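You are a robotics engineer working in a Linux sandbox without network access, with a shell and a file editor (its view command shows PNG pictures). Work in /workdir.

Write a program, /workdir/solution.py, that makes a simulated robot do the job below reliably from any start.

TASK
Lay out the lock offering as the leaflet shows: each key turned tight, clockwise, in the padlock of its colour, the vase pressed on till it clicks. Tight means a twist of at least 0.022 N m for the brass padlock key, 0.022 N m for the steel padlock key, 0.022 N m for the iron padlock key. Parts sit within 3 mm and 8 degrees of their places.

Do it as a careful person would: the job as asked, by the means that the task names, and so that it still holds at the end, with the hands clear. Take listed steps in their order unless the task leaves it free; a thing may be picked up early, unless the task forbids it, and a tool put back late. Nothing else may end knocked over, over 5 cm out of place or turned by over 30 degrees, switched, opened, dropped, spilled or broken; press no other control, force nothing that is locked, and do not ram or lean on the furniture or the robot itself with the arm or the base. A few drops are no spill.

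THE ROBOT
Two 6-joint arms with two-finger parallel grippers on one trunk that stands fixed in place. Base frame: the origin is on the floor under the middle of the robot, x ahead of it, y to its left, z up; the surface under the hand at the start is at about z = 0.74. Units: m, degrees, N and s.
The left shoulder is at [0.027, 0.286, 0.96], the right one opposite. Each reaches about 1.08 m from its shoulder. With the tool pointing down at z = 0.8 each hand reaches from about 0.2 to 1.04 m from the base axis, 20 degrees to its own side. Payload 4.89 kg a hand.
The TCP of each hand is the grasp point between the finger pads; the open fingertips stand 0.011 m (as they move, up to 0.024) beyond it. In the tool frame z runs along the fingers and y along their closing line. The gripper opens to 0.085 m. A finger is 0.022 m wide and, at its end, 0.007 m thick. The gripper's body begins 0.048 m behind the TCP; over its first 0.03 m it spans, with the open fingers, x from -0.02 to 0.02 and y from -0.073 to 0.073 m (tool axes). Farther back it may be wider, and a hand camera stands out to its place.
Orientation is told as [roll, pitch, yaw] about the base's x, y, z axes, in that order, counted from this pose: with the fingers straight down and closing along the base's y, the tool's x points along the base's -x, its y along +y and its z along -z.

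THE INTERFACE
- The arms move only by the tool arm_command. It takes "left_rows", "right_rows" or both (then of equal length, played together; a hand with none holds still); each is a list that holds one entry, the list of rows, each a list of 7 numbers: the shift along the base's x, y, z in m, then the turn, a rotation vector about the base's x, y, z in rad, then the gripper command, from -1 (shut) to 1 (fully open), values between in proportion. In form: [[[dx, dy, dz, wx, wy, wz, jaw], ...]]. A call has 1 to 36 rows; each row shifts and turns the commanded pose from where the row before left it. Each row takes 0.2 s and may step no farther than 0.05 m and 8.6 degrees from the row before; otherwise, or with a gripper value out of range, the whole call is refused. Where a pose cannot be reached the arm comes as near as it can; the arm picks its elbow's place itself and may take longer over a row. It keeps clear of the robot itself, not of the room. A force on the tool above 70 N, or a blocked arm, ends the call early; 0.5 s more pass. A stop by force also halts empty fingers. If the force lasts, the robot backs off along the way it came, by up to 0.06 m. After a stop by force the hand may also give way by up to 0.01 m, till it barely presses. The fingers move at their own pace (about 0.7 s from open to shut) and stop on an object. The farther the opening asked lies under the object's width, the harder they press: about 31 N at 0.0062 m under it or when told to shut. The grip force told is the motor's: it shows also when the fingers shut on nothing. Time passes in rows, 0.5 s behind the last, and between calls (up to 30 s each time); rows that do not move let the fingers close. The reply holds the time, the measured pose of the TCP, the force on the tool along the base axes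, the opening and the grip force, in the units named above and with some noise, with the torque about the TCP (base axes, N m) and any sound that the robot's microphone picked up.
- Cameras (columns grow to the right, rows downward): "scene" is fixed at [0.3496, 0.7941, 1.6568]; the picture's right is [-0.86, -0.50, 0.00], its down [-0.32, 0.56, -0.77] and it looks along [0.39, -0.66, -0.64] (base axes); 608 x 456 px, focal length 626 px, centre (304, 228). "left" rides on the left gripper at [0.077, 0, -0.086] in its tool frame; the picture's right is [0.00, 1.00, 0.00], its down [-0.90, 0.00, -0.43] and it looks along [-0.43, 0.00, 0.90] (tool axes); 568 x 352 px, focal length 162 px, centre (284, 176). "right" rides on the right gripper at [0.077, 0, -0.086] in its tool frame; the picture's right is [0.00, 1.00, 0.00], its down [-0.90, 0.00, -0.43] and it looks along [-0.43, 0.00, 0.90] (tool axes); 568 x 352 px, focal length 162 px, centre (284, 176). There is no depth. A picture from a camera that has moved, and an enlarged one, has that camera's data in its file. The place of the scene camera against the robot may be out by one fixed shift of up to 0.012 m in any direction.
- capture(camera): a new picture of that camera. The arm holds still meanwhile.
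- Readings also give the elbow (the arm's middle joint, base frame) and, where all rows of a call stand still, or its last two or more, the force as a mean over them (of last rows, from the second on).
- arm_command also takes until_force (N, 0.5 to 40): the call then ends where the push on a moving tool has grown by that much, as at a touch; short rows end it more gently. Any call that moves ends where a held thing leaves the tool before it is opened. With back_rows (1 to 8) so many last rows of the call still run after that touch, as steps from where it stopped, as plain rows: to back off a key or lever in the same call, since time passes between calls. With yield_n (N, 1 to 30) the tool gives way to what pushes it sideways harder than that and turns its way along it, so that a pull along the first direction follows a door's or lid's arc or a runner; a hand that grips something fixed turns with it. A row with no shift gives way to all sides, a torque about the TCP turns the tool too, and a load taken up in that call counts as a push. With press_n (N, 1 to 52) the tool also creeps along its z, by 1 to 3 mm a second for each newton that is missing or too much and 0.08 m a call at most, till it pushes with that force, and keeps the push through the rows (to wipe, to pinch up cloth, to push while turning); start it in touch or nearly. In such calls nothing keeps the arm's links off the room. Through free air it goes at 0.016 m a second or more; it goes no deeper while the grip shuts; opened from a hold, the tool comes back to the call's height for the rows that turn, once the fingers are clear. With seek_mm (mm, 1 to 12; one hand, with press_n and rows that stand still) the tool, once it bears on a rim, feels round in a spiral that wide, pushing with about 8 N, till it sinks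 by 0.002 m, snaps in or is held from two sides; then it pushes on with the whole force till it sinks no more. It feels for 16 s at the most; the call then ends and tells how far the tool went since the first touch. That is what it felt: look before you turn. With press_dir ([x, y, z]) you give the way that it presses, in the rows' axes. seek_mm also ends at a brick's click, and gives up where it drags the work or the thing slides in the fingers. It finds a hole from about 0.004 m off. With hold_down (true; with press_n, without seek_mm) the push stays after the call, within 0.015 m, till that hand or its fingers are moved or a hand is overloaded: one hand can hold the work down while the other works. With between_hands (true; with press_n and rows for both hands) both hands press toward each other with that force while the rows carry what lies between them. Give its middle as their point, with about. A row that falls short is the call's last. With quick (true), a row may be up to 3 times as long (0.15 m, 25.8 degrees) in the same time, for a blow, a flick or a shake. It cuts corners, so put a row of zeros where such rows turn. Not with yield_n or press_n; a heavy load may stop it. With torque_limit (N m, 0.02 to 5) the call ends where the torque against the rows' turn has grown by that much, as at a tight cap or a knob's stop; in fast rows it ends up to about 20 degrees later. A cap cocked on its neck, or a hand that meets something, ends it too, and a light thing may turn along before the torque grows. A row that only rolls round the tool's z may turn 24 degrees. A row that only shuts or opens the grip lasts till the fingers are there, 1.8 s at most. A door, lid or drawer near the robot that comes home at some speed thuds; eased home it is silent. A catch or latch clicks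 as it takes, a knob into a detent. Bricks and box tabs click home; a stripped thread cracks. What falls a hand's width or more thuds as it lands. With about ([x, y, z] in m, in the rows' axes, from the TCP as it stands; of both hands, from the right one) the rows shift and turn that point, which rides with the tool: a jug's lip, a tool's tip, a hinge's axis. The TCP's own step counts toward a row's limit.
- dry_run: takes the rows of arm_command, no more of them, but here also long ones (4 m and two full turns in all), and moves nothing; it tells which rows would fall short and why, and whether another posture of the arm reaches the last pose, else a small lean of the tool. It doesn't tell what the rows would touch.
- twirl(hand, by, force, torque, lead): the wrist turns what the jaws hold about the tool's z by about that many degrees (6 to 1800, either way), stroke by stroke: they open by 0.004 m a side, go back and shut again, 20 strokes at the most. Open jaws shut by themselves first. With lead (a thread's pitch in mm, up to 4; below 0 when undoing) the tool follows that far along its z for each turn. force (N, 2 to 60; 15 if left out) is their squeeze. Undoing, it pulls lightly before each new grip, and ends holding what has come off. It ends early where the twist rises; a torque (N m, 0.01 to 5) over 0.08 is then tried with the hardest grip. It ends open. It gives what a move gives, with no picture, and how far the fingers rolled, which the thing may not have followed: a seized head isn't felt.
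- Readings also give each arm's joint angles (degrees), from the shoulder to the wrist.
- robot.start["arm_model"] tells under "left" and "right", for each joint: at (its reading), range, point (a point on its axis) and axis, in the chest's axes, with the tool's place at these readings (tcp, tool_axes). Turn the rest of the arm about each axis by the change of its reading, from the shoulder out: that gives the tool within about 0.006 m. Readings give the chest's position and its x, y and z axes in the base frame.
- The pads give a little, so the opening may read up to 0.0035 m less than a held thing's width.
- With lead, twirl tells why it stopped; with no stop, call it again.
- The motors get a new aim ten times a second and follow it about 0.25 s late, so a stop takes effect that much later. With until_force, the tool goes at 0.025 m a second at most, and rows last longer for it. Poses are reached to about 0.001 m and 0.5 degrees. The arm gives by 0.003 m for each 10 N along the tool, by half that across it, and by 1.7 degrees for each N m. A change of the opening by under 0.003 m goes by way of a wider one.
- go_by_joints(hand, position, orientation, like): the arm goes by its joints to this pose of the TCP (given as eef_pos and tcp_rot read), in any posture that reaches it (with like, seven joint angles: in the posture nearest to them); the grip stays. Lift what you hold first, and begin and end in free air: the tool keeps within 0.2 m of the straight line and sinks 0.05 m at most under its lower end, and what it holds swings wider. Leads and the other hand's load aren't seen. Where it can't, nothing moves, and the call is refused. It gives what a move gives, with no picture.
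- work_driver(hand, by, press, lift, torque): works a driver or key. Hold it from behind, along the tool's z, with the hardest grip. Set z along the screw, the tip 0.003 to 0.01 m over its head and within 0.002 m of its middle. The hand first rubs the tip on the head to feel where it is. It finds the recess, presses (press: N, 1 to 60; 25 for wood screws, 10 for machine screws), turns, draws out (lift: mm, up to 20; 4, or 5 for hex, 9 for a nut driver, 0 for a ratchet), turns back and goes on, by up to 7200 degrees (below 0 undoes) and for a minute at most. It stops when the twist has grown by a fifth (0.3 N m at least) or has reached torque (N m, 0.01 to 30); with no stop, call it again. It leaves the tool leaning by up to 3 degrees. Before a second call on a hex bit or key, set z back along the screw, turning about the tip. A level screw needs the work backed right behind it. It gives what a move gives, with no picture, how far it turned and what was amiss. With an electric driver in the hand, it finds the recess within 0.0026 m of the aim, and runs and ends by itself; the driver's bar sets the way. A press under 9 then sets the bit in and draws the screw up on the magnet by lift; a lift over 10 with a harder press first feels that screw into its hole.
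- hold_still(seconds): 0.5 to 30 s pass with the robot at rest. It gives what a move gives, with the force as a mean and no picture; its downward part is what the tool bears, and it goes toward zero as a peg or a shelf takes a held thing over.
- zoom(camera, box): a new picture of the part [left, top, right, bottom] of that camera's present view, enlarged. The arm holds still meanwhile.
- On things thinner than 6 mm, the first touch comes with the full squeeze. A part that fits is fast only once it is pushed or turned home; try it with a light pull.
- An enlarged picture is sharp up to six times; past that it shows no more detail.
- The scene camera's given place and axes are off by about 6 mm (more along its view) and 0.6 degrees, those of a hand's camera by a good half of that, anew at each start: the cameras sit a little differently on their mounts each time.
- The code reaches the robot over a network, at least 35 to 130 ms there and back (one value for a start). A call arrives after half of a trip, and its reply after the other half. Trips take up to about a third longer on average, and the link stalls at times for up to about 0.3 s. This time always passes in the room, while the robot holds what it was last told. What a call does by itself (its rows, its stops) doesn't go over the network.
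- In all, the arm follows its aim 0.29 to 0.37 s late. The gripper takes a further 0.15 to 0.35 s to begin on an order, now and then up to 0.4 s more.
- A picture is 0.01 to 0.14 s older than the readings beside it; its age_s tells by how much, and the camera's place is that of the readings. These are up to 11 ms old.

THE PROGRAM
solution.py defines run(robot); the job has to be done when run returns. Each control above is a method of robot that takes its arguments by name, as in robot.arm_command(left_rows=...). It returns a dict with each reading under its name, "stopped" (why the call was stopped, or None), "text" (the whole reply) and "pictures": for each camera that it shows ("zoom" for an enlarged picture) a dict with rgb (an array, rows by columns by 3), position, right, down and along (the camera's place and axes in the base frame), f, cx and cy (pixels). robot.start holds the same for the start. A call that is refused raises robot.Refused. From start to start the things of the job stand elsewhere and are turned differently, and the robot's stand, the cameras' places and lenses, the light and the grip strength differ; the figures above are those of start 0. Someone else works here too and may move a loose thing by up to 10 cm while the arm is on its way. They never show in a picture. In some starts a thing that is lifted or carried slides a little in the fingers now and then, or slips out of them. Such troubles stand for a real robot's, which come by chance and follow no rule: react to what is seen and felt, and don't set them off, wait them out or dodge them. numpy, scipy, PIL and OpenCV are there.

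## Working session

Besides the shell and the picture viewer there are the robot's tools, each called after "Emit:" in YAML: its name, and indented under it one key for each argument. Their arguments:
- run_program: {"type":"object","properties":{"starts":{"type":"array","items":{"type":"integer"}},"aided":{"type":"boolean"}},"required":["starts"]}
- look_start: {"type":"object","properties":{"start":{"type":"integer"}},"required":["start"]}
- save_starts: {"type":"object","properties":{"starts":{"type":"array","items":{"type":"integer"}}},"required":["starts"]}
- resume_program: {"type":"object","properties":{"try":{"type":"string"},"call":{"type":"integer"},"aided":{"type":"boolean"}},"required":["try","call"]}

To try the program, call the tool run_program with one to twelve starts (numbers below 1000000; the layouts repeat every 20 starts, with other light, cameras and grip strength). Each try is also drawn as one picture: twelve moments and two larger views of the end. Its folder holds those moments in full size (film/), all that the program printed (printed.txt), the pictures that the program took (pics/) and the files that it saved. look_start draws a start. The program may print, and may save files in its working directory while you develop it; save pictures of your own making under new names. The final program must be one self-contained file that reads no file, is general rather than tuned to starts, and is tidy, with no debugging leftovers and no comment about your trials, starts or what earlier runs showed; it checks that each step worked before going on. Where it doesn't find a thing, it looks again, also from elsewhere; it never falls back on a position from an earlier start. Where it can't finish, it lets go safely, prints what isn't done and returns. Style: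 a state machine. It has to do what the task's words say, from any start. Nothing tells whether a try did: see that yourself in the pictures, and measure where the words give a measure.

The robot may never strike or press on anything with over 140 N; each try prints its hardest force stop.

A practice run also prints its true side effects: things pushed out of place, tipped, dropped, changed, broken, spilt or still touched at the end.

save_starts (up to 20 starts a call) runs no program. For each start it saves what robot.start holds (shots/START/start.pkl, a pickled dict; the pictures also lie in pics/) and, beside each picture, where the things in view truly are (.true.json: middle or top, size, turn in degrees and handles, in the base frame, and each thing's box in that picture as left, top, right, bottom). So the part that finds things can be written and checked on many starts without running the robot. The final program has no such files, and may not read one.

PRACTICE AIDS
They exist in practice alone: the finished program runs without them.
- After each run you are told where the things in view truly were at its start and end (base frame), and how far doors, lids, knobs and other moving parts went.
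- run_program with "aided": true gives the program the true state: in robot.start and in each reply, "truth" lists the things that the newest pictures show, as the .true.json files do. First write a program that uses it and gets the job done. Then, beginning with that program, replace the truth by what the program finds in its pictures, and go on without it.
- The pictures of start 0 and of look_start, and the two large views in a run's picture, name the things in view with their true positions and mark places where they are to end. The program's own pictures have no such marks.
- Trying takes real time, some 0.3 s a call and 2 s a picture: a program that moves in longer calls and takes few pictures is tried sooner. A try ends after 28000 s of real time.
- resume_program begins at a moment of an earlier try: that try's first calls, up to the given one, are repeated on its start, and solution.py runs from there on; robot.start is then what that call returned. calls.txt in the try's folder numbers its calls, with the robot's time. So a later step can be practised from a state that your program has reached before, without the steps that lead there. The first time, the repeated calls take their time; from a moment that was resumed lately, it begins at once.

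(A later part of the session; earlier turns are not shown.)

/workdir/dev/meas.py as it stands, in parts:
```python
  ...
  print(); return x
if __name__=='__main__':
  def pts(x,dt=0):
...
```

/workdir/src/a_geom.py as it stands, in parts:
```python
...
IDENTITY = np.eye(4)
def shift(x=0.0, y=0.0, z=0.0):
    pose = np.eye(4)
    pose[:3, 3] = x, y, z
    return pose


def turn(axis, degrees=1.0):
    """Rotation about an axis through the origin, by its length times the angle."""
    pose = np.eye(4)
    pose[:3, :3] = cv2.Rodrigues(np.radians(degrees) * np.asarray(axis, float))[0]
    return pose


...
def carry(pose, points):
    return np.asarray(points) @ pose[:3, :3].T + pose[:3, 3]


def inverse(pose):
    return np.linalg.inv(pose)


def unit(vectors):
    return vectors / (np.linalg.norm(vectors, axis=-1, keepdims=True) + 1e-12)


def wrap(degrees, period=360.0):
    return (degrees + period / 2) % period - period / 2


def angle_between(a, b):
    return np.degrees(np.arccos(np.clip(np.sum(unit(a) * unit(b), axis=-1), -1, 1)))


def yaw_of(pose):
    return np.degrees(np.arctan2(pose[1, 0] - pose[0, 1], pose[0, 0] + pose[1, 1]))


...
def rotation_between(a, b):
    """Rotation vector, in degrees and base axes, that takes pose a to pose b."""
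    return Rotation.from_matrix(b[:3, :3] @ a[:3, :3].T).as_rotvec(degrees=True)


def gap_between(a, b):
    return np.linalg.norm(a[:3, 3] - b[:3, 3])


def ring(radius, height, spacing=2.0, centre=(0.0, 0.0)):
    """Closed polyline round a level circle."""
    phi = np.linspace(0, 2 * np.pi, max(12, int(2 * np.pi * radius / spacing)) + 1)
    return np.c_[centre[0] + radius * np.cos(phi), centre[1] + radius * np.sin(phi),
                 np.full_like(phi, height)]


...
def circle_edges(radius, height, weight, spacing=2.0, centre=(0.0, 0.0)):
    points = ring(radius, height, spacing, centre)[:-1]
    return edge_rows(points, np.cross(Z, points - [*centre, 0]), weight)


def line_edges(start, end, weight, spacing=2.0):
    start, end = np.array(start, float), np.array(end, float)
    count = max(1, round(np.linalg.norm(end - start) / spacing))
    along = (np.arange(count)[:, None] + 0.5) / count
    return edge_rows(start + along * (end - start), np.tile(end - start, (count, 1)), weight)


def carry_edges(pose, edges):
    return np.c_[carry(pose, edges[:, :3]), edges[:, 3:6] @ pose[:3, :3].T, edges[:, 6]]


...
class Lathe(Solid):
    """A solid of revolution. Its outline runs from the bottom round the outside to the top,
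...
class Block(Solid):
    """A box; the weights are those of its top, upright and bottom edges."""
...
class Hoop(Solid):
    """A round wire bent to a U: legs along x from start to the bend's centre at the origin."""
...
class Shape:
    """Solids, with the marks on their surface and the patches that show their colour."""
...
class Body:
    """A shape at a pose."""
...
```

View /workdir/v/a.png

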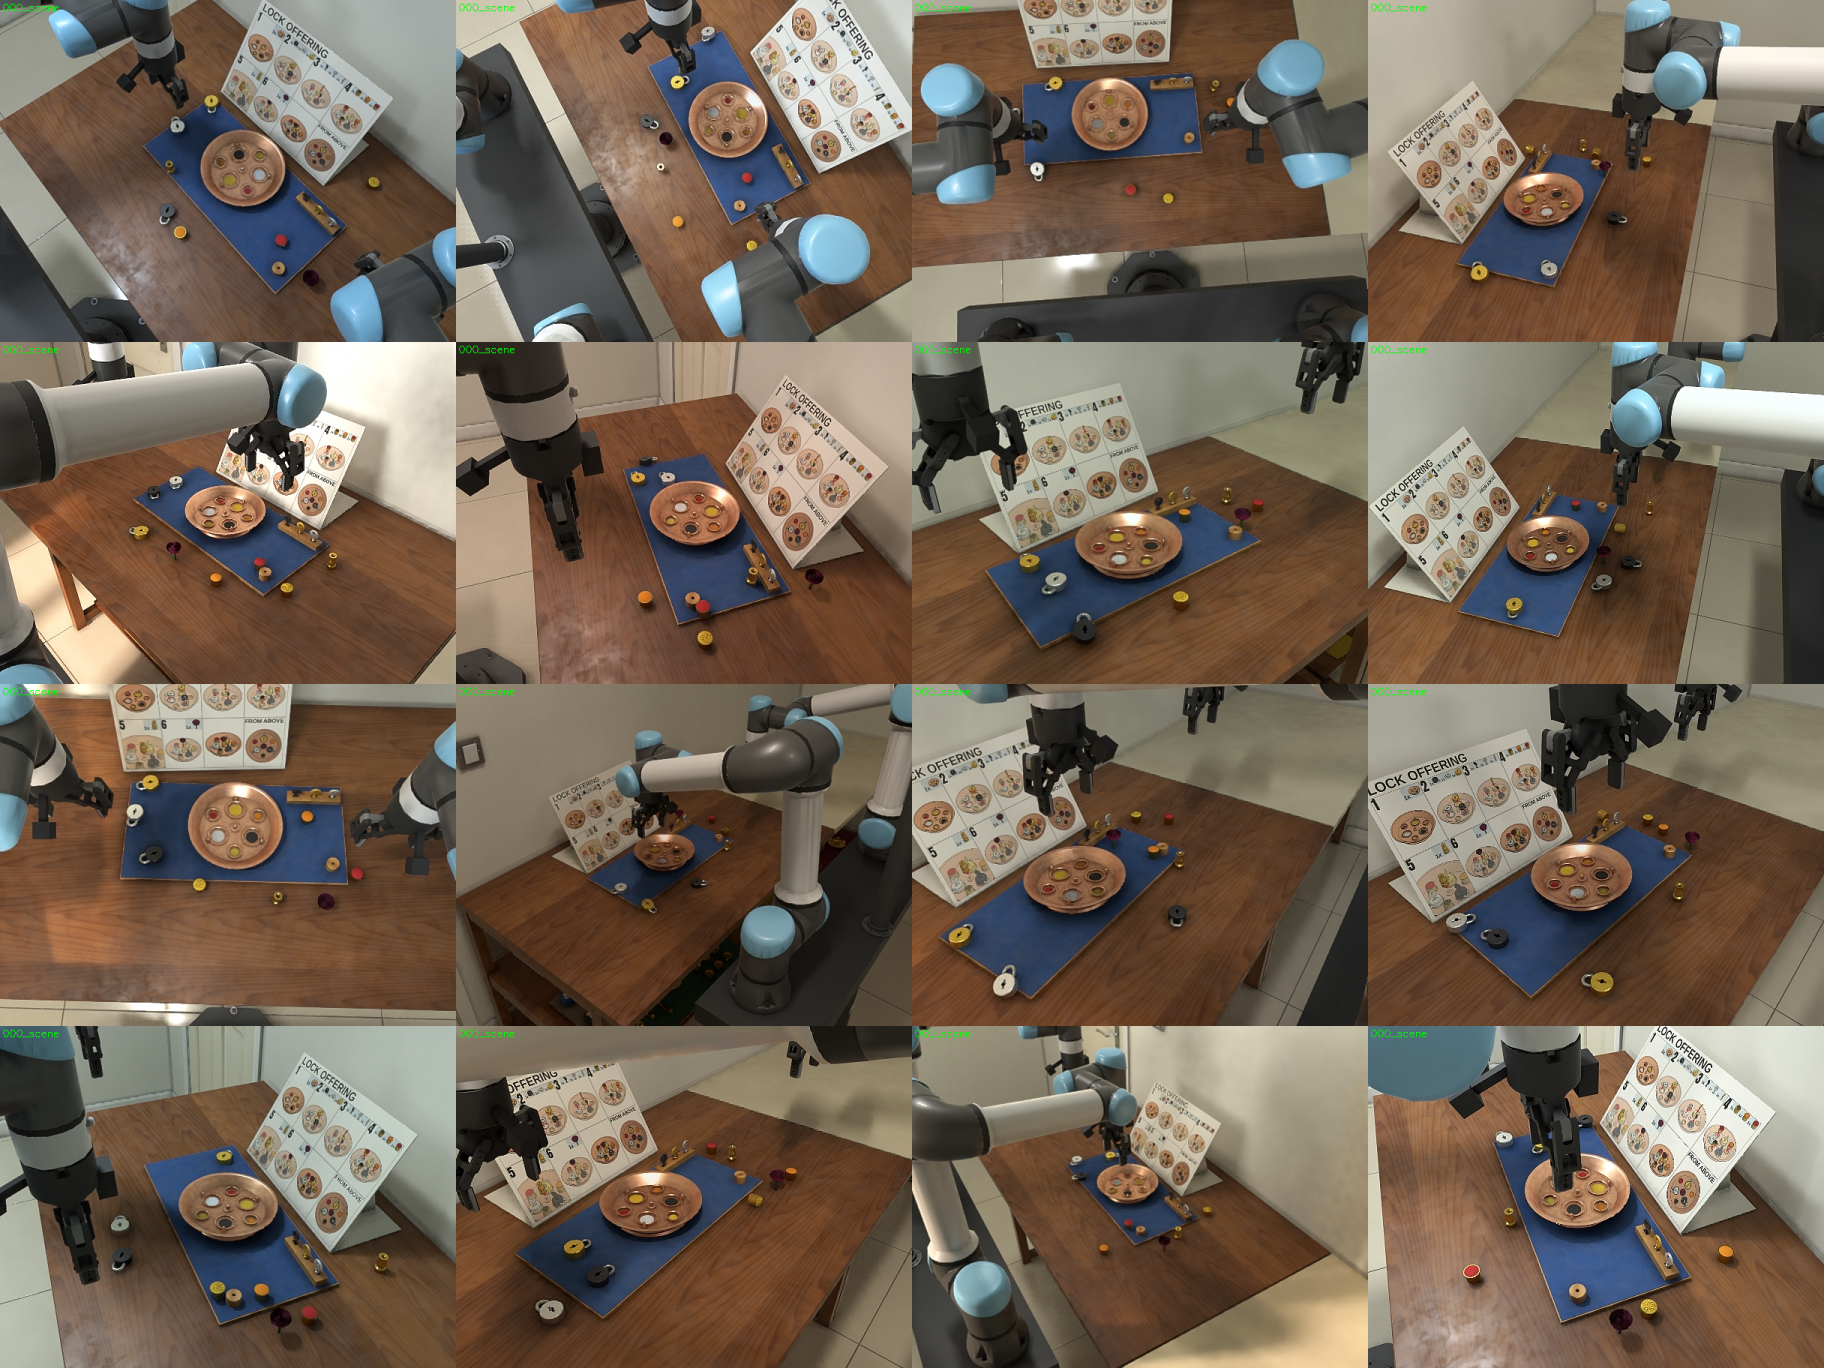

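```bash
cd /workdir
cat > src/b_shapes.py <<'E'
# --------------------------------------------------------------------------- the things

def polar(radius, degrees, height=0.0):
    return np.array([radius * np.cos(np.radians(degrees)), radius * np.sin(np.radians(degrees)),
                     height])


def patch_of(radii, height):
    return np.vstack([ring(radius, height)[:-1] for radius in radii])


TABLE_LEVEL = 740.0
BOARD_HALF, BOARD_HEIGHT = np.array([130.0, 270.0]), 9.0
DISH_FLOOR, DISH_RADIUS = 18.2, 112.0
PADLOCK_HEIGHT, KEY_DEPTH, BOW_HEIGHT = 18.0, 12.5, 34.0
VASE_SEAT, VASE_HEIGHT, ROSE_SEAT = 22.3, 41.0, 18.7
RACK_PITCH, RACK_KEY_LEVEL = 45.0, 3.0

METALS = ('brass', 'steel', 'iron')
FILLS = ('kumkum', 'turmeric', 'rice')
# The leaflet's plan: distance from the dish's middle, bearing, and radius of the coloured disc.
SEATS = {'brass': (47.3, 0, 15.0), 'steel': (47.3, 120, 15.0), 'iron': (47.3, 240, 15.0),
         'kumkum': (63.4, 60, 9.0), 'turmeric': (63.4, 300, 9.0), 'rice': (63.4, 180, 9.0)}


def seat_frame(colour):
    distance, bearing, _ = SEATS[colour]
    return turn(Z, bearing) @ shift(distance, 0, DISH_FLOOR)


def dish_shape():
    floor = DISH_FLOOR
    solids = [Lathe([(0, 0, 0), (70, 0, 0), (70, 14, 0), (88, 14, 0), (112, 38, 0), (112, 41, 0),
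                     (108, 41, 0), (84, floor, 0), (0, floor, 0)], limb=0),
              Lathe([(0, 0, 0), (11, 0, 0), (11, 3.5, 1), (4, 3.5, 0), (4, 13.8, 1), (0, 13.8, 0)],
                    shift(z=floor))]
    marks = []
    for colour, (_, _, disc) in SEATS.items():
        frame = seat_frame(colour)
        inner, outer, top = (21.7, 23.6, 4.8) if colour in METALS else (14.7, 16.6, 5.8)
        solids.append(Lathe([(inner - 1, 0, 0), (outer, 0, 0), (outer, top, 0.4), (inner, top, 0.4),
                             (inner - 1, 0, 0)], frame, limb=0))
        marks.append(carry_edges(frame, circle_edges(disc, 0, 2.0)))
        if colour in METALS:
            solids.append(Lathe([(0, 0, 0), (3.5, 0, 0), (3.5, 14.8, 0), (0, 14.8, 0)],
                                frame @ shift(27.2), limb=0.5))
    return Shape('dish', solids, marks)


def padlock_shape():
    top = PADLOCK_HEIGHT
    body = Lathe([(0, 0, 0), (20, 0, 0.4), (20, top - 0.8, 1), (19.2, top, 0.3), (0, top, 0)])
    shackle = Hoop(-13.0, 10.0, 3.0, shift(27, 0, top / 2), 0.6)
    hole = circle_edges(4, top, 1.0, 1.2)
    marks = [hole[np.abs(hole[:, 1]) > 3]]
    for a, b in itertools.product((-1, 1), repeat=2):
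        marks.append(line_edges((3.5 * a, 2.75 * b, top), (8.5 * a, 2.75 * b, top), 1.0, 1.2))
        marks.append(line_edges((8.5 * a, 0, top), (8.5 * a, 2.5 * b, top), 1.0, 1.2))
    return Shape('padlock', [body, shackle], marks, patch_of((11.5, 16), top))


def key_shape():
    face = shift(z=BOW_HEIGHT) @ turn(X, 90)
    bow = Lathe([(0, -2, 0), (12.3, -2, 1), (12.3, 2, 1), (0, 2, 0)], face)
    shaft = Lathe([(0, 0, 0), (2.6, 0, 0), (2.6, 16.5, 0), (4, 16.5, 0), (4, 18.5, 1),
                   (2.6, 18.5, 0), (2.6, 23, 0), (0, 23, 0)], spacing=1.2)
    bit = Block((-7.25, -1, 1), (7.25, 1, 6), (0.6, 0.6, 0.6), spacing=1.2)
    marks = [carry_edges(face, circle_edges(3.5, side, 1.0, centre=(0, 5))) for side in (-2, 2)]
    patch = np.vstack([carry(face, patch_of((10.3,), side)) for side in (-2, 2)])
    return Shape('key', [bow, shaft, bit], marks, patch, symmetry=2)


DISH, PADLOCK, KEY = dish_shape(), padlock_shape(), key_shape()
CUP = Shape('cup', [Lathe([(0, 0, 0), (13, 0, 0.6), (13, 22, 0), (15, 23, 0), (15, 24.3, 1),
                           (13.5, 24.3, 1), (8, 25.5, 0), (0, 26, 0)])],
            patch=patch_of((4, 9), 25.6), symmetry=24)
VASE = Shape('vase', [Lathe([(0, 0, 0), (11, 0, 0.6), (11, 9.5, 1), (8, 12.5, 0), (10, 17, 0),
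                             (10.7, 22, 0), (9.7, 27, 0), (6.5, 34, 0), (6.5, 37, 0), (9.5, 40, 0),
                             (9.5, 41, 1.5), (5.7, 41, 1), (3.2, 38, 1), (3.2, 20, 0), (0, 20, 0)])],
             patch=patch_of((7.6,), 41), symmetry=24)
ROSE = Shape('rose', [Lathe([(0, 0, 0), (2.5, 0, 0), (2.5, 30, 0), (0, 30, 0)], limb=2.0, spacing=1.2),
                      Lathe([(0, 30, 0), (6, 30, 0), (14, 35, 0), (18, 43, 0), (18, 47, 0),
                             (14, 52, 0), (0, 53, 0)])],
             patch=patch_of((5, 10), 52), symmetry=24)
BOARD = Shape('board', [Block((*-BOARD_HALF, 0), (*BOARD_HALF, BOARD_HEIGHT), (1, 0, 0), spacing=10)])
RACK = Shape('rack', [Block((-13, -67, 0), (13, 67, 18), (1, 0.5, 0.5), spacing=3)])
STAND = Shape('stand', [Lathe([(0, 0, 0), (15, 0, 0.6), (15, 20, 1), (4, 20, 1), (4, 5, 0),
                               (0, 5, 0)])], patch=patch_of((8, 11), 20))
LEAFLET = Shape('leaflet', [Block((0, -210, 0), (4, 210, 310), (1, 1, 1), turn(Y, 33), spacing=10),
                            Block((5, -210, 0), (193, 210, 3))])
WALL = Shape('wall', [Block((0, -2000, -500), (500, 2000, 2000))])


E
cat > src/c_arm.py <<'E'
# --------------------------------------------------------------------------- the arms

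SIDES = {'left': 1, 'right': -1}
DOWN = np.diag([-1.0, 1.0, -1.0, 1.0])
FULL_OPENING = 85.0
SHOULDER = np.array([60.0, 420.0, 960.0])
WRIST_ASIDE, WRIST_LINK, TOOL_LENGTH = 134.0, 100.0, 242.0
STRETCH_LIMIT, ROLL_LIMIT = 808.0, 170.0
CAMERA_MOUNT = shift(77, 0, -86) @ turn(Y, -25.49) @ turn(Z, 90)


def tool_turn(yaw, lean=0.0):
    """The tool pointing down, leaning away from its camera's side, then turned about z."""
    return turn(Z, yaw) @ turn(Y, -lean) @ DOWN


def posture(side, poses):
    """For tool poses: the arm's stretch, its last joint's roll, its heading and its wrist joints."""
    sign = SIDES[side]
    shoulder = SHOULDER * [1, sign, 1]
    along, behind = poses[..., :3, 2], -poses[..., :3, 0]
    wrist = poses[..., :3, 3] - TOOL_LENGTH * along - shoulder
    radius = np.hypot(wrist[..., 0], wrist[..., 1]).clip(WRIST_ASIDE + 1)
    heading = np.arctan2(wrist[..., 1], wrist[..., 0]) + np.arcsin(sign * WRIST_ASIDE / radius)
    ahead = np.stack([np.cos(heading), np.sin(heading), 0 * heading], -1)
    link = unit(np.cross(along, np.cross(Z, ahead)))
    inner = wrist - WRIST_LINK * link
    stretch = np.hypot(np.sum(inner * ahead, -1), inner[..., 2])
    roll = np.arctan2(-np.sum(np.cross(link, behind) * along, -1), np.sum(link * behind, -1))
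    joints = np.stack([wrist, inner, inner + sign * WRIST_ASIDE * np.cross(Z, ahead)], -2)
    return stretch, np.degrees(roll), np.degrees(heading), joints + shoulder


def reaches(side, poses):
    stretch, roll, _, _ = posture(side, poses)
    return (stretch < STRETCH_LIMIT) & (stretch > 170) & (np.abs(roll) < ROLL_LIMIT)


def fingertip(opening):
    """How far the fingertips stand beyond the TCP."""
    return 24.3 - 57 + np.sqrt(57 ** 2 - (opening / 2 - 5) ** 2)


@lru_cache(maxsize=None)
def hand_shape(opening):
    """The parts of the gripper that its own camera may look at."""
    half, tip = opening / 2, fingertip(opening)
    boxes = [(11.5, half, half + 7.5, tip - 38, tip + 0.5), (9, half + 7, half + 14, tip - 45, tip - 6),
             (19, half - 2, half + 34, tip - 60, tip - 36), (21, 0, 75, -100, -50)]
    return Shape('hand', [Block((-x, min(s * a, s * b), back), (x, max(s * a, s * b), front))
                          for x, a, b, back, front in boxes for s in (-1, 1)])


@lru_cache(maxsize=None)
def hand_balls(opening):
    """The gripper as balls (x, y, z, radius) in the tool frame, with room to spare far back."""
    half, tip = opening / 2, fingertip(opening)
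    balls = []
    for s in (-1, 1):
        for x in (-11, -5.5, 0, 5.5, 11):
            balls += [(x, s * (half + y), tip, 0) for y in (0, 3.5, 7)]
        for x, back in itertools.product((-7.5, 0, 7.5), (4, 10, 16, 22, 28, 34)):
            balls.append((x, s * (half + 3.5), tip - back, 3.7))
        for x, back in itertools.product((-4, 4), (11, 18, 25, 32, 39)):
            balls.append((x, s * (half + 9.5), tip - back, 4.5))
        for x, y in itertools.product((-10, 0, 10), (7, 15, 24)):
            balls.append((x, s * (half + y), tip - 49, 10))
        for x, y in itertools.product((-10, 10), (0, 10, 20, 30)):
            balls.append((x, s * max(0, half + 22 - 1.6 * y), -68, 16))
        balls += [(0, s * 52, -85, 24), (-42, s * 14, -96, 19), (-42, s * 14, -112, 19)]
    balls += [(0, 0, z, 44) for z in (-105, -135, -165)]
    balls += [(85, 0, -100, 27), (62, 0, -118, 16), (0, 0, -200, 55)]
    return np.array(balls, float)


def split_turn(pose):
    """A tool orientation as the tilt that follows a yaw."""
    axis = np.cross(-Z, pose[:3, 2])
    tilt = unit(axis) * angle_between(-Z, pose[:3, 2])
    return tilt, yaw_of(turn(-tilt) @ pose @ DOWN)


def straight_way(side, start, end, step, twist=8.0):
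    """Poses on the straight way, turning the way round that the last joint allows."""
    (tilt0, yaw0), (tilt1, yaw1) = split_turn(start), split_turn(end)
    _, roll, heading, _ = posture(side, np.array([start, end]))
    swing = roll[1] + heading[1] - roll[0] - heading[0]
    swing += wrap(yaw1 - yaw0 - swing)
    count = max(1, int(np.ceil(max(gap_between(start, end) / step,
                                   np.hypot(swing, np.linalg.norm(tilt1 - tilt0)) / twist))))
    return [shift(*start[:3, 3] + s * (end - start)[:3, 3]) @ turn(tilt0 + s * (tilt1 - tilt0))
            @ turn(Z, yaw0 + s * swing) @ DOWN for s in np.arange(1, count + 1) / count]


def camera_pose(picture):
    pose = shift(*1000 * np.asarray(picture['position'], float))
    axes = np.array([picture['right'], picture['down'], picture['along']], float).T
    pose[:3, :3] = Rotation.from_matrix(axes).as_matrix()
    return pose


class Arm:
    """One arm with its gripper and its camera."""

    def __init__(self, robot, side):
        self.robot, self.side = robot, side
        self.read(robot.start)
        self.opening = FULL_OPENING
        self.mount_error = IDENTITY
        picture = robot.start['pictures'][side]
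        self.focal, self.size = picture['f'], np.array(picture['rgb'].shape[1::-1])
        self.picture_offset = (camera_pose(picture) - self.pose @ CAMERA_MOUNT)[:3, 3]

    def read(self, reply):
        self.reply = reply
        self.pose = shift(*1000 * np.array(reply[self.side + '_eef_pos']))
        self.pose[:3, :3] = Rotation.from_euler(
            'xyz', reply[self.side + '_tcp_rot'], degrees=True).as_matrix() @ DOWN[:3, :3]
        self.width = 1000 * reply[self.side + '_grip_width']
        self.force = np.array(reply[self.side + '_contact_force'])
        self.torque = np.array(reply[self.side + '_torque'])

    def follow(self, poses, rest=2, **options):
        """Run through the poses; returns why the arm stopped early, or None."""
        jaw = float(np.clip(2 * self.opening / FULL_OPENING - 1, -1, 1))
        rows = [[*(b - a)[:3, 3] / 1000, *np.radians(rotation_between(a, b)), jaw]
                for a, b in zip([self.pose, *poses], poses)] + [[0] * 6 + [jaw]] * rest
        for first in range(0, len(rows), 36):
            batch = [np.array(rows[first:first + 36], float).tolist()]
            self.read(self.robot.arm_command(**{self.side + '_rows': batch}, **options))
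            if self.reply['stopped']:
                break
        return self.reply['stopped']

    def move(self, pose, step=40.0, **options):
        return self.follow(straight_way(self.side, self.pose, pose, step), **options)

    def settle(self, pose, within=0.4):
        """Trim what a move has left over."""
        for _ in range(4):
            slant = np.linalg.norm(rotation_between(self.pose, pose))
            if (gap_between(self.pose, pose) < within and slant < 0.6) or self.move(pose):
                break

    def grip(self, opening):
        self.opening = opening
        self.follow([], rest=1)

    def look(self, point, span):
        """An enlarged view of the field, span wide, round a point; None if it is out of sight."""
        seen = carry(inverse(self.pose @ CAMERA_MOUNT), point)
        if seen[2] < 20:
            return None
        middle = self.size / 2 + self.focal * seen[:2] / seen[2]
        half = self.focal * span * np.linalg.norm(seen) / seen[2] ** 2 / 2
        half = np.clip(half / self.size[1], 1 / 12, 1 / 2) * self.size
        middle = np.clip(middle, half, self.size - half)
        return self.zoom(np.r_[middle - half, middle + half])

    def zoom(self, box):
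        reply = self.robot.zoom(camera=self.side, box=[int(round(edge)) for edge in box])
        return self.view_of(reply['pictures']['zoom'])

    def capture(self):
        return self.view_of(self.robot.capture(camera=self.side)['pictures'][self.side])

    def view_of(self, picture):
        return View(picture, shift(*-self.picture_offset) @ camera_pose(picture), self)


E
cat > src/d_view.py <<'E'
class View:
    def __init__(self, picture, nominal, arm):
        self.rgb, self.nominal = picture['rgb'], nominal
E
cat > dev/collect.py <<'E'
import pickle,cv2
LOG=[]
def run(robot):
    arms={s:Arm(robot,s) for s in SIDES}; truth={}; views=[]
    def note(r):
        for t in r.get('truth') or []: truth[t['name']]=t
    note(robot.start)
    def rec(a,v,tag):
        p=v.picture; views.append(dict(tag=tag,side=a.side,jpg=cv2.imencode('.png',p['rgb'][...,::-1])[1],f=p['f'],cx=p['cx'],cy=p['cy'],nominal=v.nominal,width=a.width,pose=a.pose))
    oz=robot.zoom; 
    def zoom(a,box,tag):
        r=robot.zoom(camera=a.side,box=[int(round(e)) for e in box]); note(r); v=a.view_of(r['pictures']['zoom']); v.picture=r['pictures']['zoom']; rec(a,v,tag)
    def cap(a,tag):
        r=robot.capture(camera=a.side); note(r); v=a.view_of(r['pictures'][a.side]); v.picture=r['pictures'][a.side]; rec(a,v,tag)
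    def look(a,P,span,tag):
        a.zoom=lambda box: zoom(a,box,tag); a.look(P,span)
    def go(a,T,**k):
        s=a.move(T,**k); LOG.append((a.side,np.round((a.pose-T)[:3,3],1).tolist(),np.round(rotation_between(T,a.pose),1).tolist(),s))
    D=1000*np.array(truth['copper lock dish']['centre']); D[2]=767
    for a in arms.values():
        s=SIDES[a.side]; go(a,shift(D[0]-125,D[1]+s*230,1050)@DOWN)
    for x in (-125,140):
        for a in arms.values():
            s=SIDES[a.side]; T=shift(D[0]+x,D[1]+s*230,1050)@DOWN
            while not reaches(a.side,T): T=shift(-10)@T
            go(a,T); cap(a,'wide')
            for u in (104,275):
                for v in (20,115): zoom(a,(u,v,u+189,v+117),'tile')
    for a in arms.values(): go(a,shift(450,SIDES[a.side]*520,1030)@DOWN)
    leaf=[Body(LEAFLET,shift(D[0]+140,D[1]+y,740)) for y in (0,100)]
    def safe(a,T):
        b=hand_balls(85.); P=np.vstack([carry(T,b[:,:3]),posture(a.side,T)[3]]); r=np.r_[b[:,3],60,60,60]
        return reaches(a.side,T) and min((l.distance(P)-r).min() for l in leaf)>5 and (P[:,2]-r).min()>815
    def travel(a,T):
        for h in (0,920,980,1050):
          for back in (0,100):
            A=shift(z=max(0,h-a.pose[2,3]))@a.pose; B=shift(z=max(0,h-T[2,3]))@T
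            if back: A=shift(-back)@A; B=shift(-back)@B
            pts=[a.pose,A,B,T]; way=[p for u,v in zip(pts,pts[1:]) if gap_between(u,v)>0 for p in straight_way(a.side,u,v,45)]
            if all(safe(a,p) for p in way):
                s=a.follow(way,rest=3); LOG.append((a.side,np.round((a.pose-T)[:3,3],1).tolist(),np.round(rotation_between(T,a.pose),1).tolist(),s)); return True
        return False
    def viewpoint(a,P,dist,yaw,lean):
        best=sorted(itertools.product(range(-180,180,15),(-20,-10,0,10,20,30)),key=lambda c:abs(wrap(c[0]-yaw))+2*abs(c[1]-lean))
        for y,l in best:
            T=shift(*P)@tool_turn(y,l)@shift(*-(np.array([77,0,-86])+dist*np.array([-.342,0,.94])))
            if safe(a,T) and travel(a,T): return y
    rng=np.random.default_rng(int(D[0]+D[1]))
    for side,a in arms.items():
        for yaw,lean in ((-100,0),(0,15),(100,0),(0,-20)):
            if viewpoint(a,D,230,yaw,lean) is not None: look(a,D,190,'dish')
        items=[(n,1000*np.array(t['centre'])) for n,t in truth.items() if not any(w in n for w in('dish','board','leaflet'))]
        items.append(('stand',np.array([D[0]-85,D[1]-230,760])))
        for n,P in sorted(items,key=lambda i:i[1][1]*-SIDES[side]):
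            if (P[1]>D[1])!=(side=='left') or n in('steel padlock key','iron padlock key'): continue
            y0=rng.uniform(-100,10)
            for k,(yaw,lean) in enumerate(((y0,rng.choice([-10,0])),(y0+90,rng.choice([0,15])))):
                if viewpoint(a,P,185,yaw,lean) is None: print('no view',n); continue
                if 'key' in n:
                    look(a,P,150,'rack')
                    for m in METALS: look(a,1000*np.array(truth[m+' padlock key']['centre']),60,m+' padlock key')
                else: look(a,P,85,n)
                views[-1]['truth']=truth.get(n)
        travel(a,shift(450,SIDES[a.side]*520,1030)@DOWN)
    pickle.dump(dict(views=views,truth=truth,log=LOG),open('data.pkl','wb'))
    print(len(views),[l for l in LOG if l[3]])
E
cat src/a_geom.py src/b_shapes.py src/c_arm.py src/d_view.py dev/collect.py > solution.py
python - <<'E'
import time; t=time.time()
from solution import *
print(time.time()-t)
import pickle
st=pickle.load(open('shots/1/start.pkl','rb'))
class R: start=st
for s in SIDES:
    a=Arm(R,s); print(a.picture_offset, rotation_between(a.pose@CAMERA_MOUNT,camera_pose(st['pictures'][s])), posture(s,a.pose), st[s+'_joint angles'], st[s+'_elbow'])
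print(st['arm_model']['left'])
E
```

```text
1.439985752105713
[ 0.2  0.2 -0.2] [-0.01511991  0.01409128 -0.01201482] (np.float64(586.8670027486926), np.float64(11.936048258794184), np.float64(-11.936048258794186), array([[ 628.8       ,  162.8       , 1250.9       ],
       [ 530.96209442,  183.4819784 , 1250.9       ],
       [ 558.67594548,  314.58477189, 1250.9       ]])) [11.9, 18.4, 0.0, 88.3, 106.7, 90.0, 11.9] [0.1894, 0.3872, 1.363]
[-0.2  1.1 -0.2] [ 0.00111276 -0.01670132 -0.01758521] (np.float64(559.4796724430148), np.float64(15.386352252945464), np.float64(-15.386352252945468), array([[ 646.8       , -442.5       , 1260.8       ],
       [ 550.38413681, -415.96735358, 1260.8       ],
       [ 514.83039061, -545.16461024, 1260.8       ]])) [-15.4, 13.1, 0.0, 93.7, 106.8, 90.0, -15.4] [0.156, -0.4378, 1.3736]
{'at': [11.91, 18.42, 0.0, 88.25, 106.66, 89.98, 11.91], 'range': [[-170.0, 170.0], [-95.0, 112.0], [0.0, 0.0], [2.0, 164.0], [-66.0, 273.0], [-170.0, 170.0], [-175.0, 175.0]], 'point': [[0.06, 0.42, 0.0], [0.0315, 0.285, 0.0], [0.0315, 0.285, 0.0], [0.1899, 0.3854, 0.4032], [0.5574, 0.3079, 0.2908], [0.5311, 0.1836, 0.2908], [0.629, 0.163, 0.1908]], 'axis': [[0.0, 0.0, -1.0], [0.2065, 0.9785, 0.0], [0.0, 0.0, 0.0], [0.2065, 0.9785, 0.0], [-0.2065, -0.9785, 0.0], [0.9785, -0.2065, -0.0001], [0.0001, 0.0003, 1.0]], 'slides': [False, False, False, False, False, False, False], 'tcp': [0.629, 0.1629, 0.0487], 'tool_axes': [[-1.0, 0.0, 0.0001], [0.0, 1.0, -0.0003], [-0.0001, -0.0003, -1.0]]}
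```

Emit:
run_program:
  starts: [0,4,18,13]
  aided: true

```text
start 0: the program ran to its end; ended at 136 s after 92 calls; force stops 0; side effects: none; picture: runs/015_start0/film.png
truly, at the start (base frame, m): copper lock dish middle [0.835, -0.035, 0.769], turned -90.0 degrees; brass padlock middle [0.918, 0.134, 0.758], turned 70.0 degrees; steel padlock middle [0.701, 0.124, 0.757], turned -80.0 degrees; iron padlock middle [0.747, 0.222, 0.758], turned -75.0 degrees; kumkum cup middle [0.995, -0.28, 0.754], turned 68.0 degrees; turmeric cup middle [0.604, -0.13, 0.754], turned -28.0 degrees; rice cup middle [0.709, -0.384, 0.754], turned 26.0 degrees; pink rose middle [0.681, 0.011, 0.766], turned 67.0 degrees; brass padlock key middle [0.927, -0.23, 0.775], turned -90.0 degrees; steel padlock key middle [0.927, -0.275, 0.775], turned -90.0 degrees; iron padlock key middle [0.927, -0.185, 0.775], turned -90.0 degrees; brass bud vase middle [0.619, -0.196, 0.761], turned 20.0 degrees
truly, at the end (base frame, m): copper lock dish middle [0.835, -0.035, 0.769], turned -90.0 degrees; brass padlock middle [0.918, 0.134, 0.758], turned 70.0 degrees; steel padlock middle [0.701, 0.124, 0.757], turned -80.0 degrees; iron padlock middle [0.747, 0.222, 0.758], turned -75.0 degrees; kumkum cup middle [0.995, -0.28, 0.754], turned 68.0 degrees; turmeric cup middle [0.604, -0.13, 0.754], turned -28.0 degrees; rice cup middle [0.709, -0.384, 0.754], turned 26.0 degrees; pink rose middle [0.681, 0.011, 0.766], turned 67.0 degrees; brass padlock key middle [0.927, -0.23, 0.775], turned -90.0 degrees; steel padlock key middle [0.927, -0.275, 0.775], turned -90.0 degrees; iron padlock key middle [0.927, -0.185, 0.775], turned -90.0 degrees; brass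 bud vase middle [0.619, -0.196, 0.761], turned 20.0 degrees
54 []

start 4: the program ran to its end; ended at 145 s after 92 calls; force stops 0; side effects: none; picture: runs/015_start4/film.png
truly, at the start (base frame, m): copper lock dish middle [0.8, 0.069, 0.769], turned -90.0 degrees; brass padlock middle [0.861, 0.35, 0.755], turned -48.0 degrees; steel padlock middle [0.702, 0.297, 0.758], turned -50.0 degrees; iron padlock middle [0.586, 0.062, 0.749], turned 176.0 degrees; kumkum cup middle [0.955, -0.194, 0.754], turned 112.0 degrees; turmeric cup middle [0.734, -0.234, 0.754], turned -6.0 degrees; rice cup middle [0.563, -0.234, 0.754], turned 150.0 degrees; pink rose middle [0.672, -0.117, 0.775], turned 88.0 degrees; brass padlock key middle [0.891, -0.126, 0.775], turned -90.0 degrees; steel padlock key middle [0.891, -0.171, 0.775], turned -90.0 degrees; iron padlock key middle [0.891, -0.081, 0.775], turned -90.0 degrees; brass bud vase middle [0.787, -0.256, 0.761], turned 131.0 degrees
truly, at the end (base frame, m): copper lock dish middle [0.8, 0.069, 0.769], turned -90.0 degrees; brass padlock middle [0.861, 0.35, 0.755], turned -48.0 degrees; steel padlock middle [0.702, 0.297, 0.758], turned -50.0 degrees; iron padlock middle [0.586, 0.062, 0.749], turned 176.0 degrees; kumkum cup middle [0.955, -0.194, 0.754], turned 112.0 degrees; turmeric cup middle [0.734, -0.234, 0.754], turned -6.0 degrees; rice cup middle [0.563, -0.234, 0.754], turned 150.0 degrees; pink rose middle [0.763, -0.12, 0.775], turned 52.0 degrees; brass padlock key middle [0.891, -0.126, 0.775], turned -90.0 degrees; steel padlock key middle [0.891, -0.171, 0.775], turned -90.0 degrees; iron padlock key middle [0.891, -0.081, 0.775], turned -90.0 degrees; brass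 bud vase middle [0.787, -0.256, 0.761], turned 131.0 degrees
54 []

start 18: the program ran to its end; ended at 143 s after 92 calls; force stops 0; side effects: none; picture: runs/015_start18/film.png
truly, at the start (base frame, m): copper lock dish middle [0.685, 0.065, 0.769], turned -90.0 degrees; brass padlock middle [0.589, 0.349, 0.752], turned 57.0 degrees; steel padlock middle [0.486, 0.174, 0.749], turned 122.0 degrees; iron padlock middle [0.576, 0.215, 0.758], turned -10.0 degrees; kumkum cup middle [0.496, 0.104, 0.754], turned -3.0 degrees; turmeric cup middle [0.418, 0.053, 0.754], turned -144.0 degrees; rice cup middle [0.685, -0.103, 0.763], turned 178.0 degrees; pink rose middle [0.641, -0.241, 0.766], turned -4.0 degrees; brass padlock key middle [0.777, -0.13, 0.775], turned -90.0 degrees; steel padlock key middle [0.777, -0.175, 0.775], turned -90.0 degrees; iron padlock key middle [0.777, -0.085, 0.775], turned -90.0 degrees; brass bud vase middle [0.858, -0.144, 0.751], turned 76.0 degrees; blue felt board middle [0.685, 0.065, 0.754], turned -90.0 degrees
truly, at the end (base frame, m): copper lock dish middle [0.685, 0.065, 0.769], turned -90.0 degrees; brass padlock middle [0.589, 0.349, 0.752], turned 57.0 degrees; iron padlock middle [0.576, 0.215, 0.758], turned -10.0 degrees; kumkum cup middle [0.496, 0.104, 0.754], turned -3.0 degrees; turmeric cup middle [0.418, 0.053, 0.754], turned -144.0 degrees; rice cup middle [0.685, -0.103, 0.763], turned 178.0 degrees; pink rose middle [0.641, -0.241, 0.766], turned -4.0 degrees; brass padlock key middle [0.777, -0.13, 0.775], turned -90.0 degrees; steel padlock key middle [0.777, -0.175, 0.775], turned -90.0 degrees; iron padlock key middle [0.777, -0.085, 0.775], turned -90.0 degrees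; brass bud vase middle [0.858, -0.144, 0.751], turned 76.0 degrees
54 []

start 13: the program ran to its end; ended at 136 s after 92 calls; force stops 0; side effects: none; picture: runs/015_start13/film.png
truly, at the start (base frame, m): copper lock dish middle [0.835, 0.065, 0.769], turned -90.0 degrees; brass padlock middle [0.915, 0.277, 0.758], turned 41.0 degrees; steel padlock middle [0.597, 0.128, 0.749], turned 79.0 degrees; iron padlock middle [0.573, 0.017, 0.749], turned -124.0 degrees; kumkum cup middle [0.865, -0.253, 0.754], turned 26.0 degrees; turmeric cup middle [0.803, -0.178, 0.763], turned 25.0 degrees; rice cup middle [0.727, -0.142, 0.763], turned -9.0 degrees; pink rose middle [0.802, -0.257, 0.766], turned -151.0 degrees; brass padlock key middle [0.927, -0.13, 0.775], turned -90.0 degrees; steel padlock key middle [0.927, -0.175, 0.775], turned -90.0 degrees; iron padlock key middle [0.927, -0.085, 0.775], turned -90.0 degrees; brass bud vase middle [1.066, -0.2, 0.761], turned 96.0 degrees; blue felt board middle [0.835, 0.065, 0.754], turned -90.0 degrees
truly, at the end (base frame, m): copper lock dish middle [0.835, 0.065, 0.769], turned -90.0 degrees; brass padlock middle [0.915, 0.277, 0.758], turned 41.0 degrees; steel padlock middle [0.597, 0.128, 0.749], turned 79.0 degrees; iron padlock middle [0.573, 0.017, 0.749], turned -124.0 degrees; kumkum cup middle [0.865, -0.253, 0.754], turned 26.0 degrees; turmeric cup middle [0.803, -0.178, 0.763], turned 25.0 degrees; rice cup middle [0.727, -0.142, 0.763], turned -9.0 degrees; pink rose middle [0.802, -0.257, 0.766], turned -151.0 degrees; brass padlock key middle [0.927, -0.13, 0.775], turned -90.0 degrees; steel padlock key middle [0.927, -0.175, 0.775], turned -90.0 degrees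; iron padlock key middle [0.927, -0.085, 0.775], turned -90.0 degrees; brass bud vase middle [1.066, -0.2, 0.761], turned 96.0 degrees
54 []
```

```bash
cd /workdir; ls runs | tail -5
```

```text
014_start9
015_start0
015_start13
015_start18
015_start4
```

```bash
cd /workdir; cat > dev/dm.py <<'E'
import pickle,cv2,numpy as np,sys,glob
def mont(ims,nc,sc=1,out='v/a.png'):
    H=max(i.shape[0] for i in ims); W=max(i.shape[1] for i in ims)
    o=np.zeros(((len(ims)+nc-1)//nc*H,nc*W,3),np.uint8)
    for k,i in enumerate(ims): o[k//nc*H:k//nc*H+i.shape[0],k%nc*W:k%nc*W+i.shape[1]]=i
    if sc!=1: o=cv2.resize(o,None,fx=sc,fy=sc,interpolation=cv2.INTER_AREA if sc<1 else cv2.INTER_CUBIC)
    cv2.imwrite(out,o)
if __name__=='__main__':
    d=pickle.load(open(sys.argv[1],'rb')); a,b=int(sys.argv[2]),int(sys.argv[3])
    ims=[]
    for k,v in list(enumerate(d['views']))[a:b]:
        i=cv2.imdecode(v['jpg'],1); cv2.putText(i,f"{k} {v['tag']}",(3,18),0,.7,(0,255,0),2); ims.append(i)
    mont(ims,int(sys.argv[4]),float(sys.argv[5]))
E
python dev/dm.py runs/015_start4/data.pkl 0 54 7 0.46; python - <<'E'
import pickle,numpy as np
L=sum((pickle.load(open(f'/workdir/runs/015_start{s}/data.pkl','rb'))['log'] for s in (0,4,13,18)),[])
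e=np.array([l[1] for l in L]); r=np.array([l[2] for l in L]); print(e.mean(0),e.std(0),abs(e).max(0),r.std(0),abs(r).max(0))
E
```

```text
[-0.04473684 -0.00328947  0.0125    ] [1.00386028 0.9104234  1.14807118] [3.  2.6 3.9] [0.14466356 0.14838553 0.16760571] [0.4 0.4 0.4]
```

View /workdir/v/a.png

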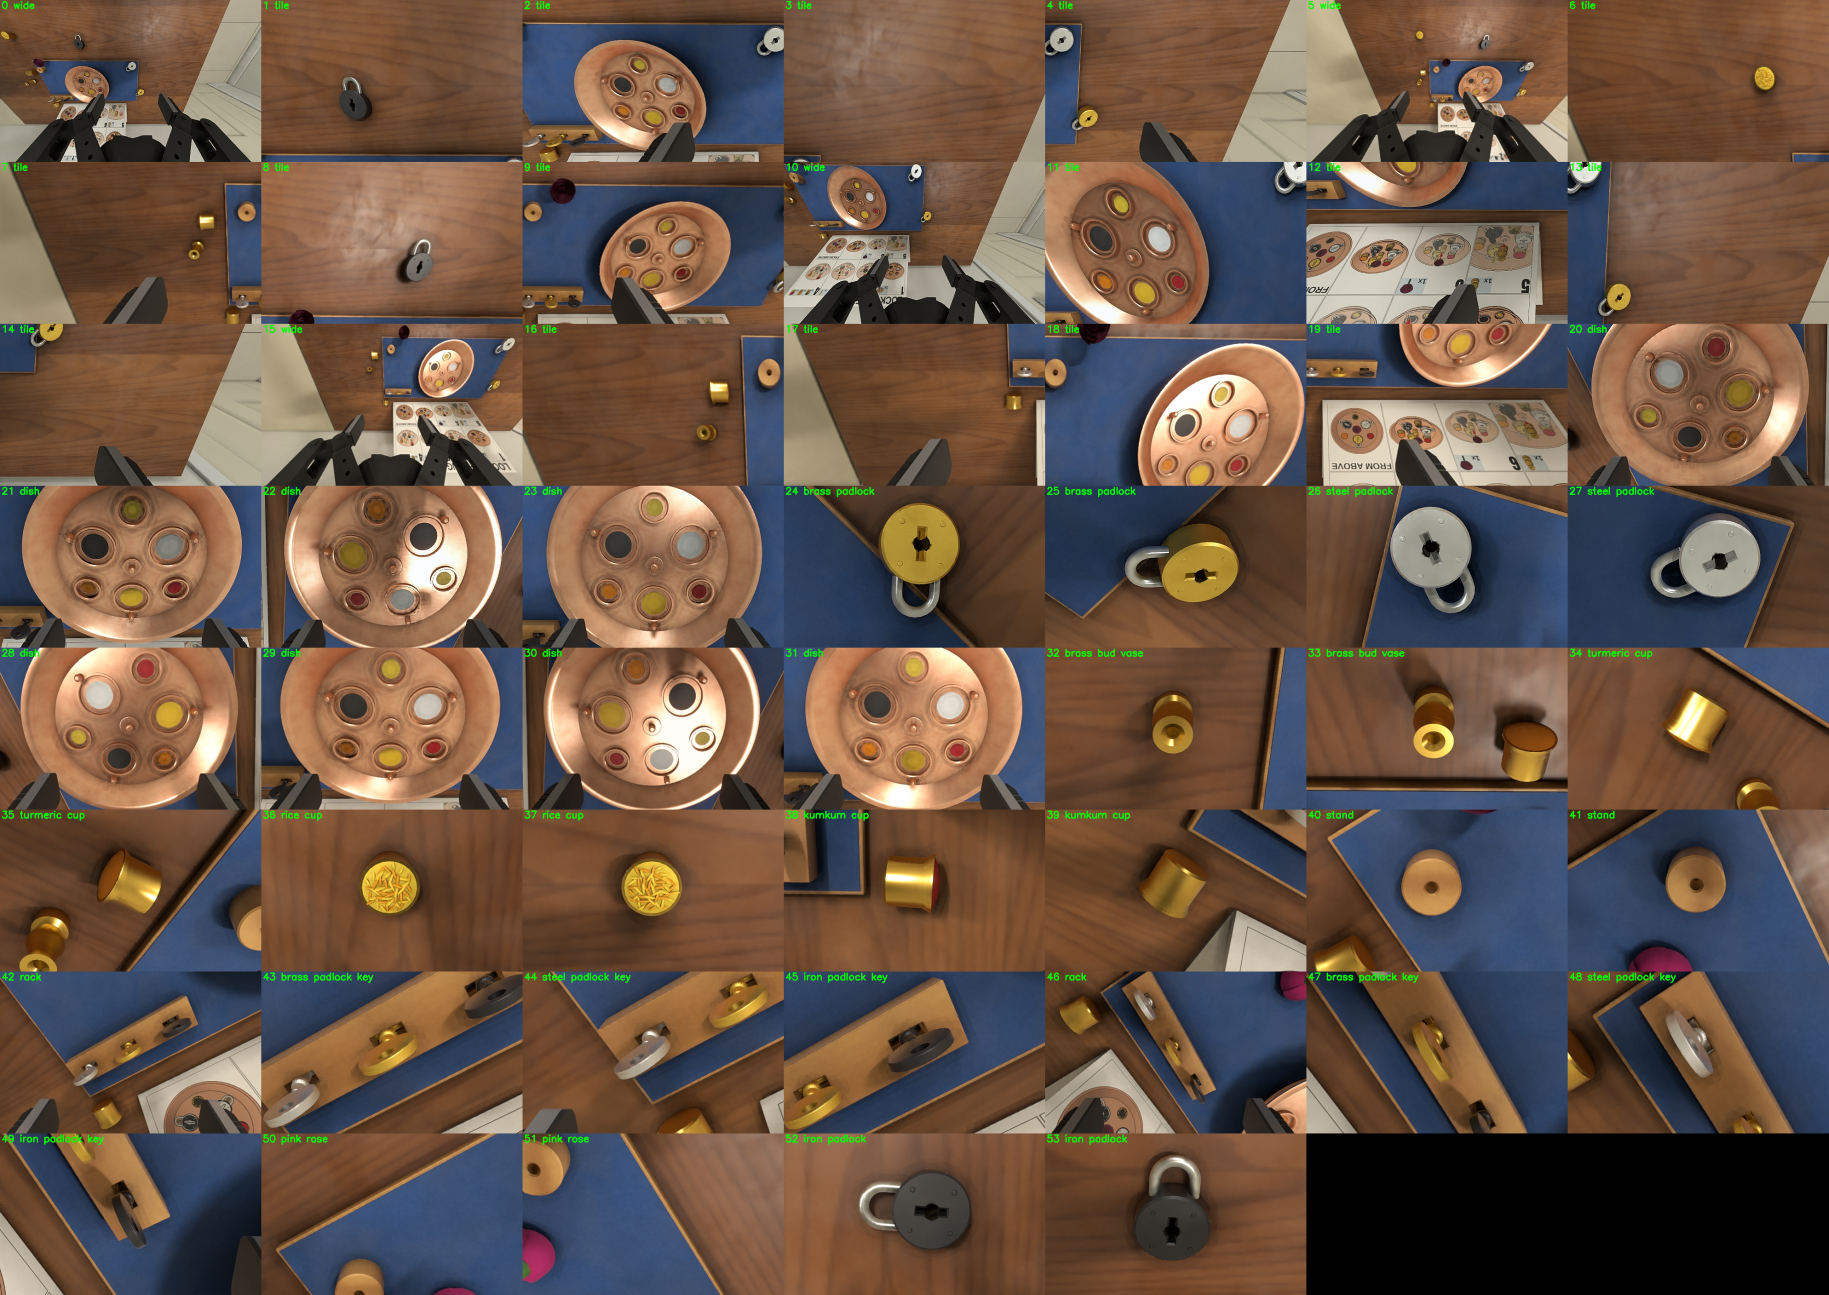

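```bash
cd /workdir; python - <<'E'
import pickle,cv2,numpy as np
from dev.dm import mont
d=pickle.load(open('runs/015_start4/data.pkl','rb'))
print(d['truth']['pink rose'],[ (v['tag'],v.get('truth')) for v in d['views'] if 'rose' in v['tag']])
import glob; f=sorted(glob.glob('runs/015_start4/film/*')); print(f)
mont([cv2.imdecode(d['views'][k]['jpg'],1) for k in (9,18,40,41,46,51)]+[cv2.imread(x) for x in f[5:]],4,0.75)
E
```

```text
{'name': 'pink rose', 'centre': [0.763, -0.12, 0.775], 'size': [0.037, 0.037, 0.053], 'yaw': 52.0, 'tilt': 180, 'foot_top_z': [0.749, 0.802]} [('pink rose', {'name': 'pink rose', 'centre': [0.763, -0.12, 0.775], 'size': [0.037, 0.037, 0.053], 'yaw': 52.0, 'tilt': 180, 'foot_top_z': [0.749, 0.802]}), ('pink rose', {'name': 'pink rose', 'centre': [0.763, -0.12, 0.775], 'size': [0.037, 0.037, 0.053], 'yaw': 52.0, 'tilt': 180, 'foot_top_z': [0.749, 0.802]})]
['runs/015_start4/film/00_0s.png', 'runs/015_start4/film/01_10s.png', 'runs/015_start4/film/02_26s.png', 'runs/015_start4/film/03_34s.png', 'runs/015_start4/film/04_50s.png', 'runs/015_start4/film/05_66s.png', 'runs/015_start4/film/06_82s.png', 'runs/015_start4/film/07_96s.png', 'runs/015_start4/film/08_111s.png', 'runs/015_start4/film/09_119s.png', 'runs/015_start4/film/10_137s.png', 'runs/015_start4/film/11_145s.png']
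```

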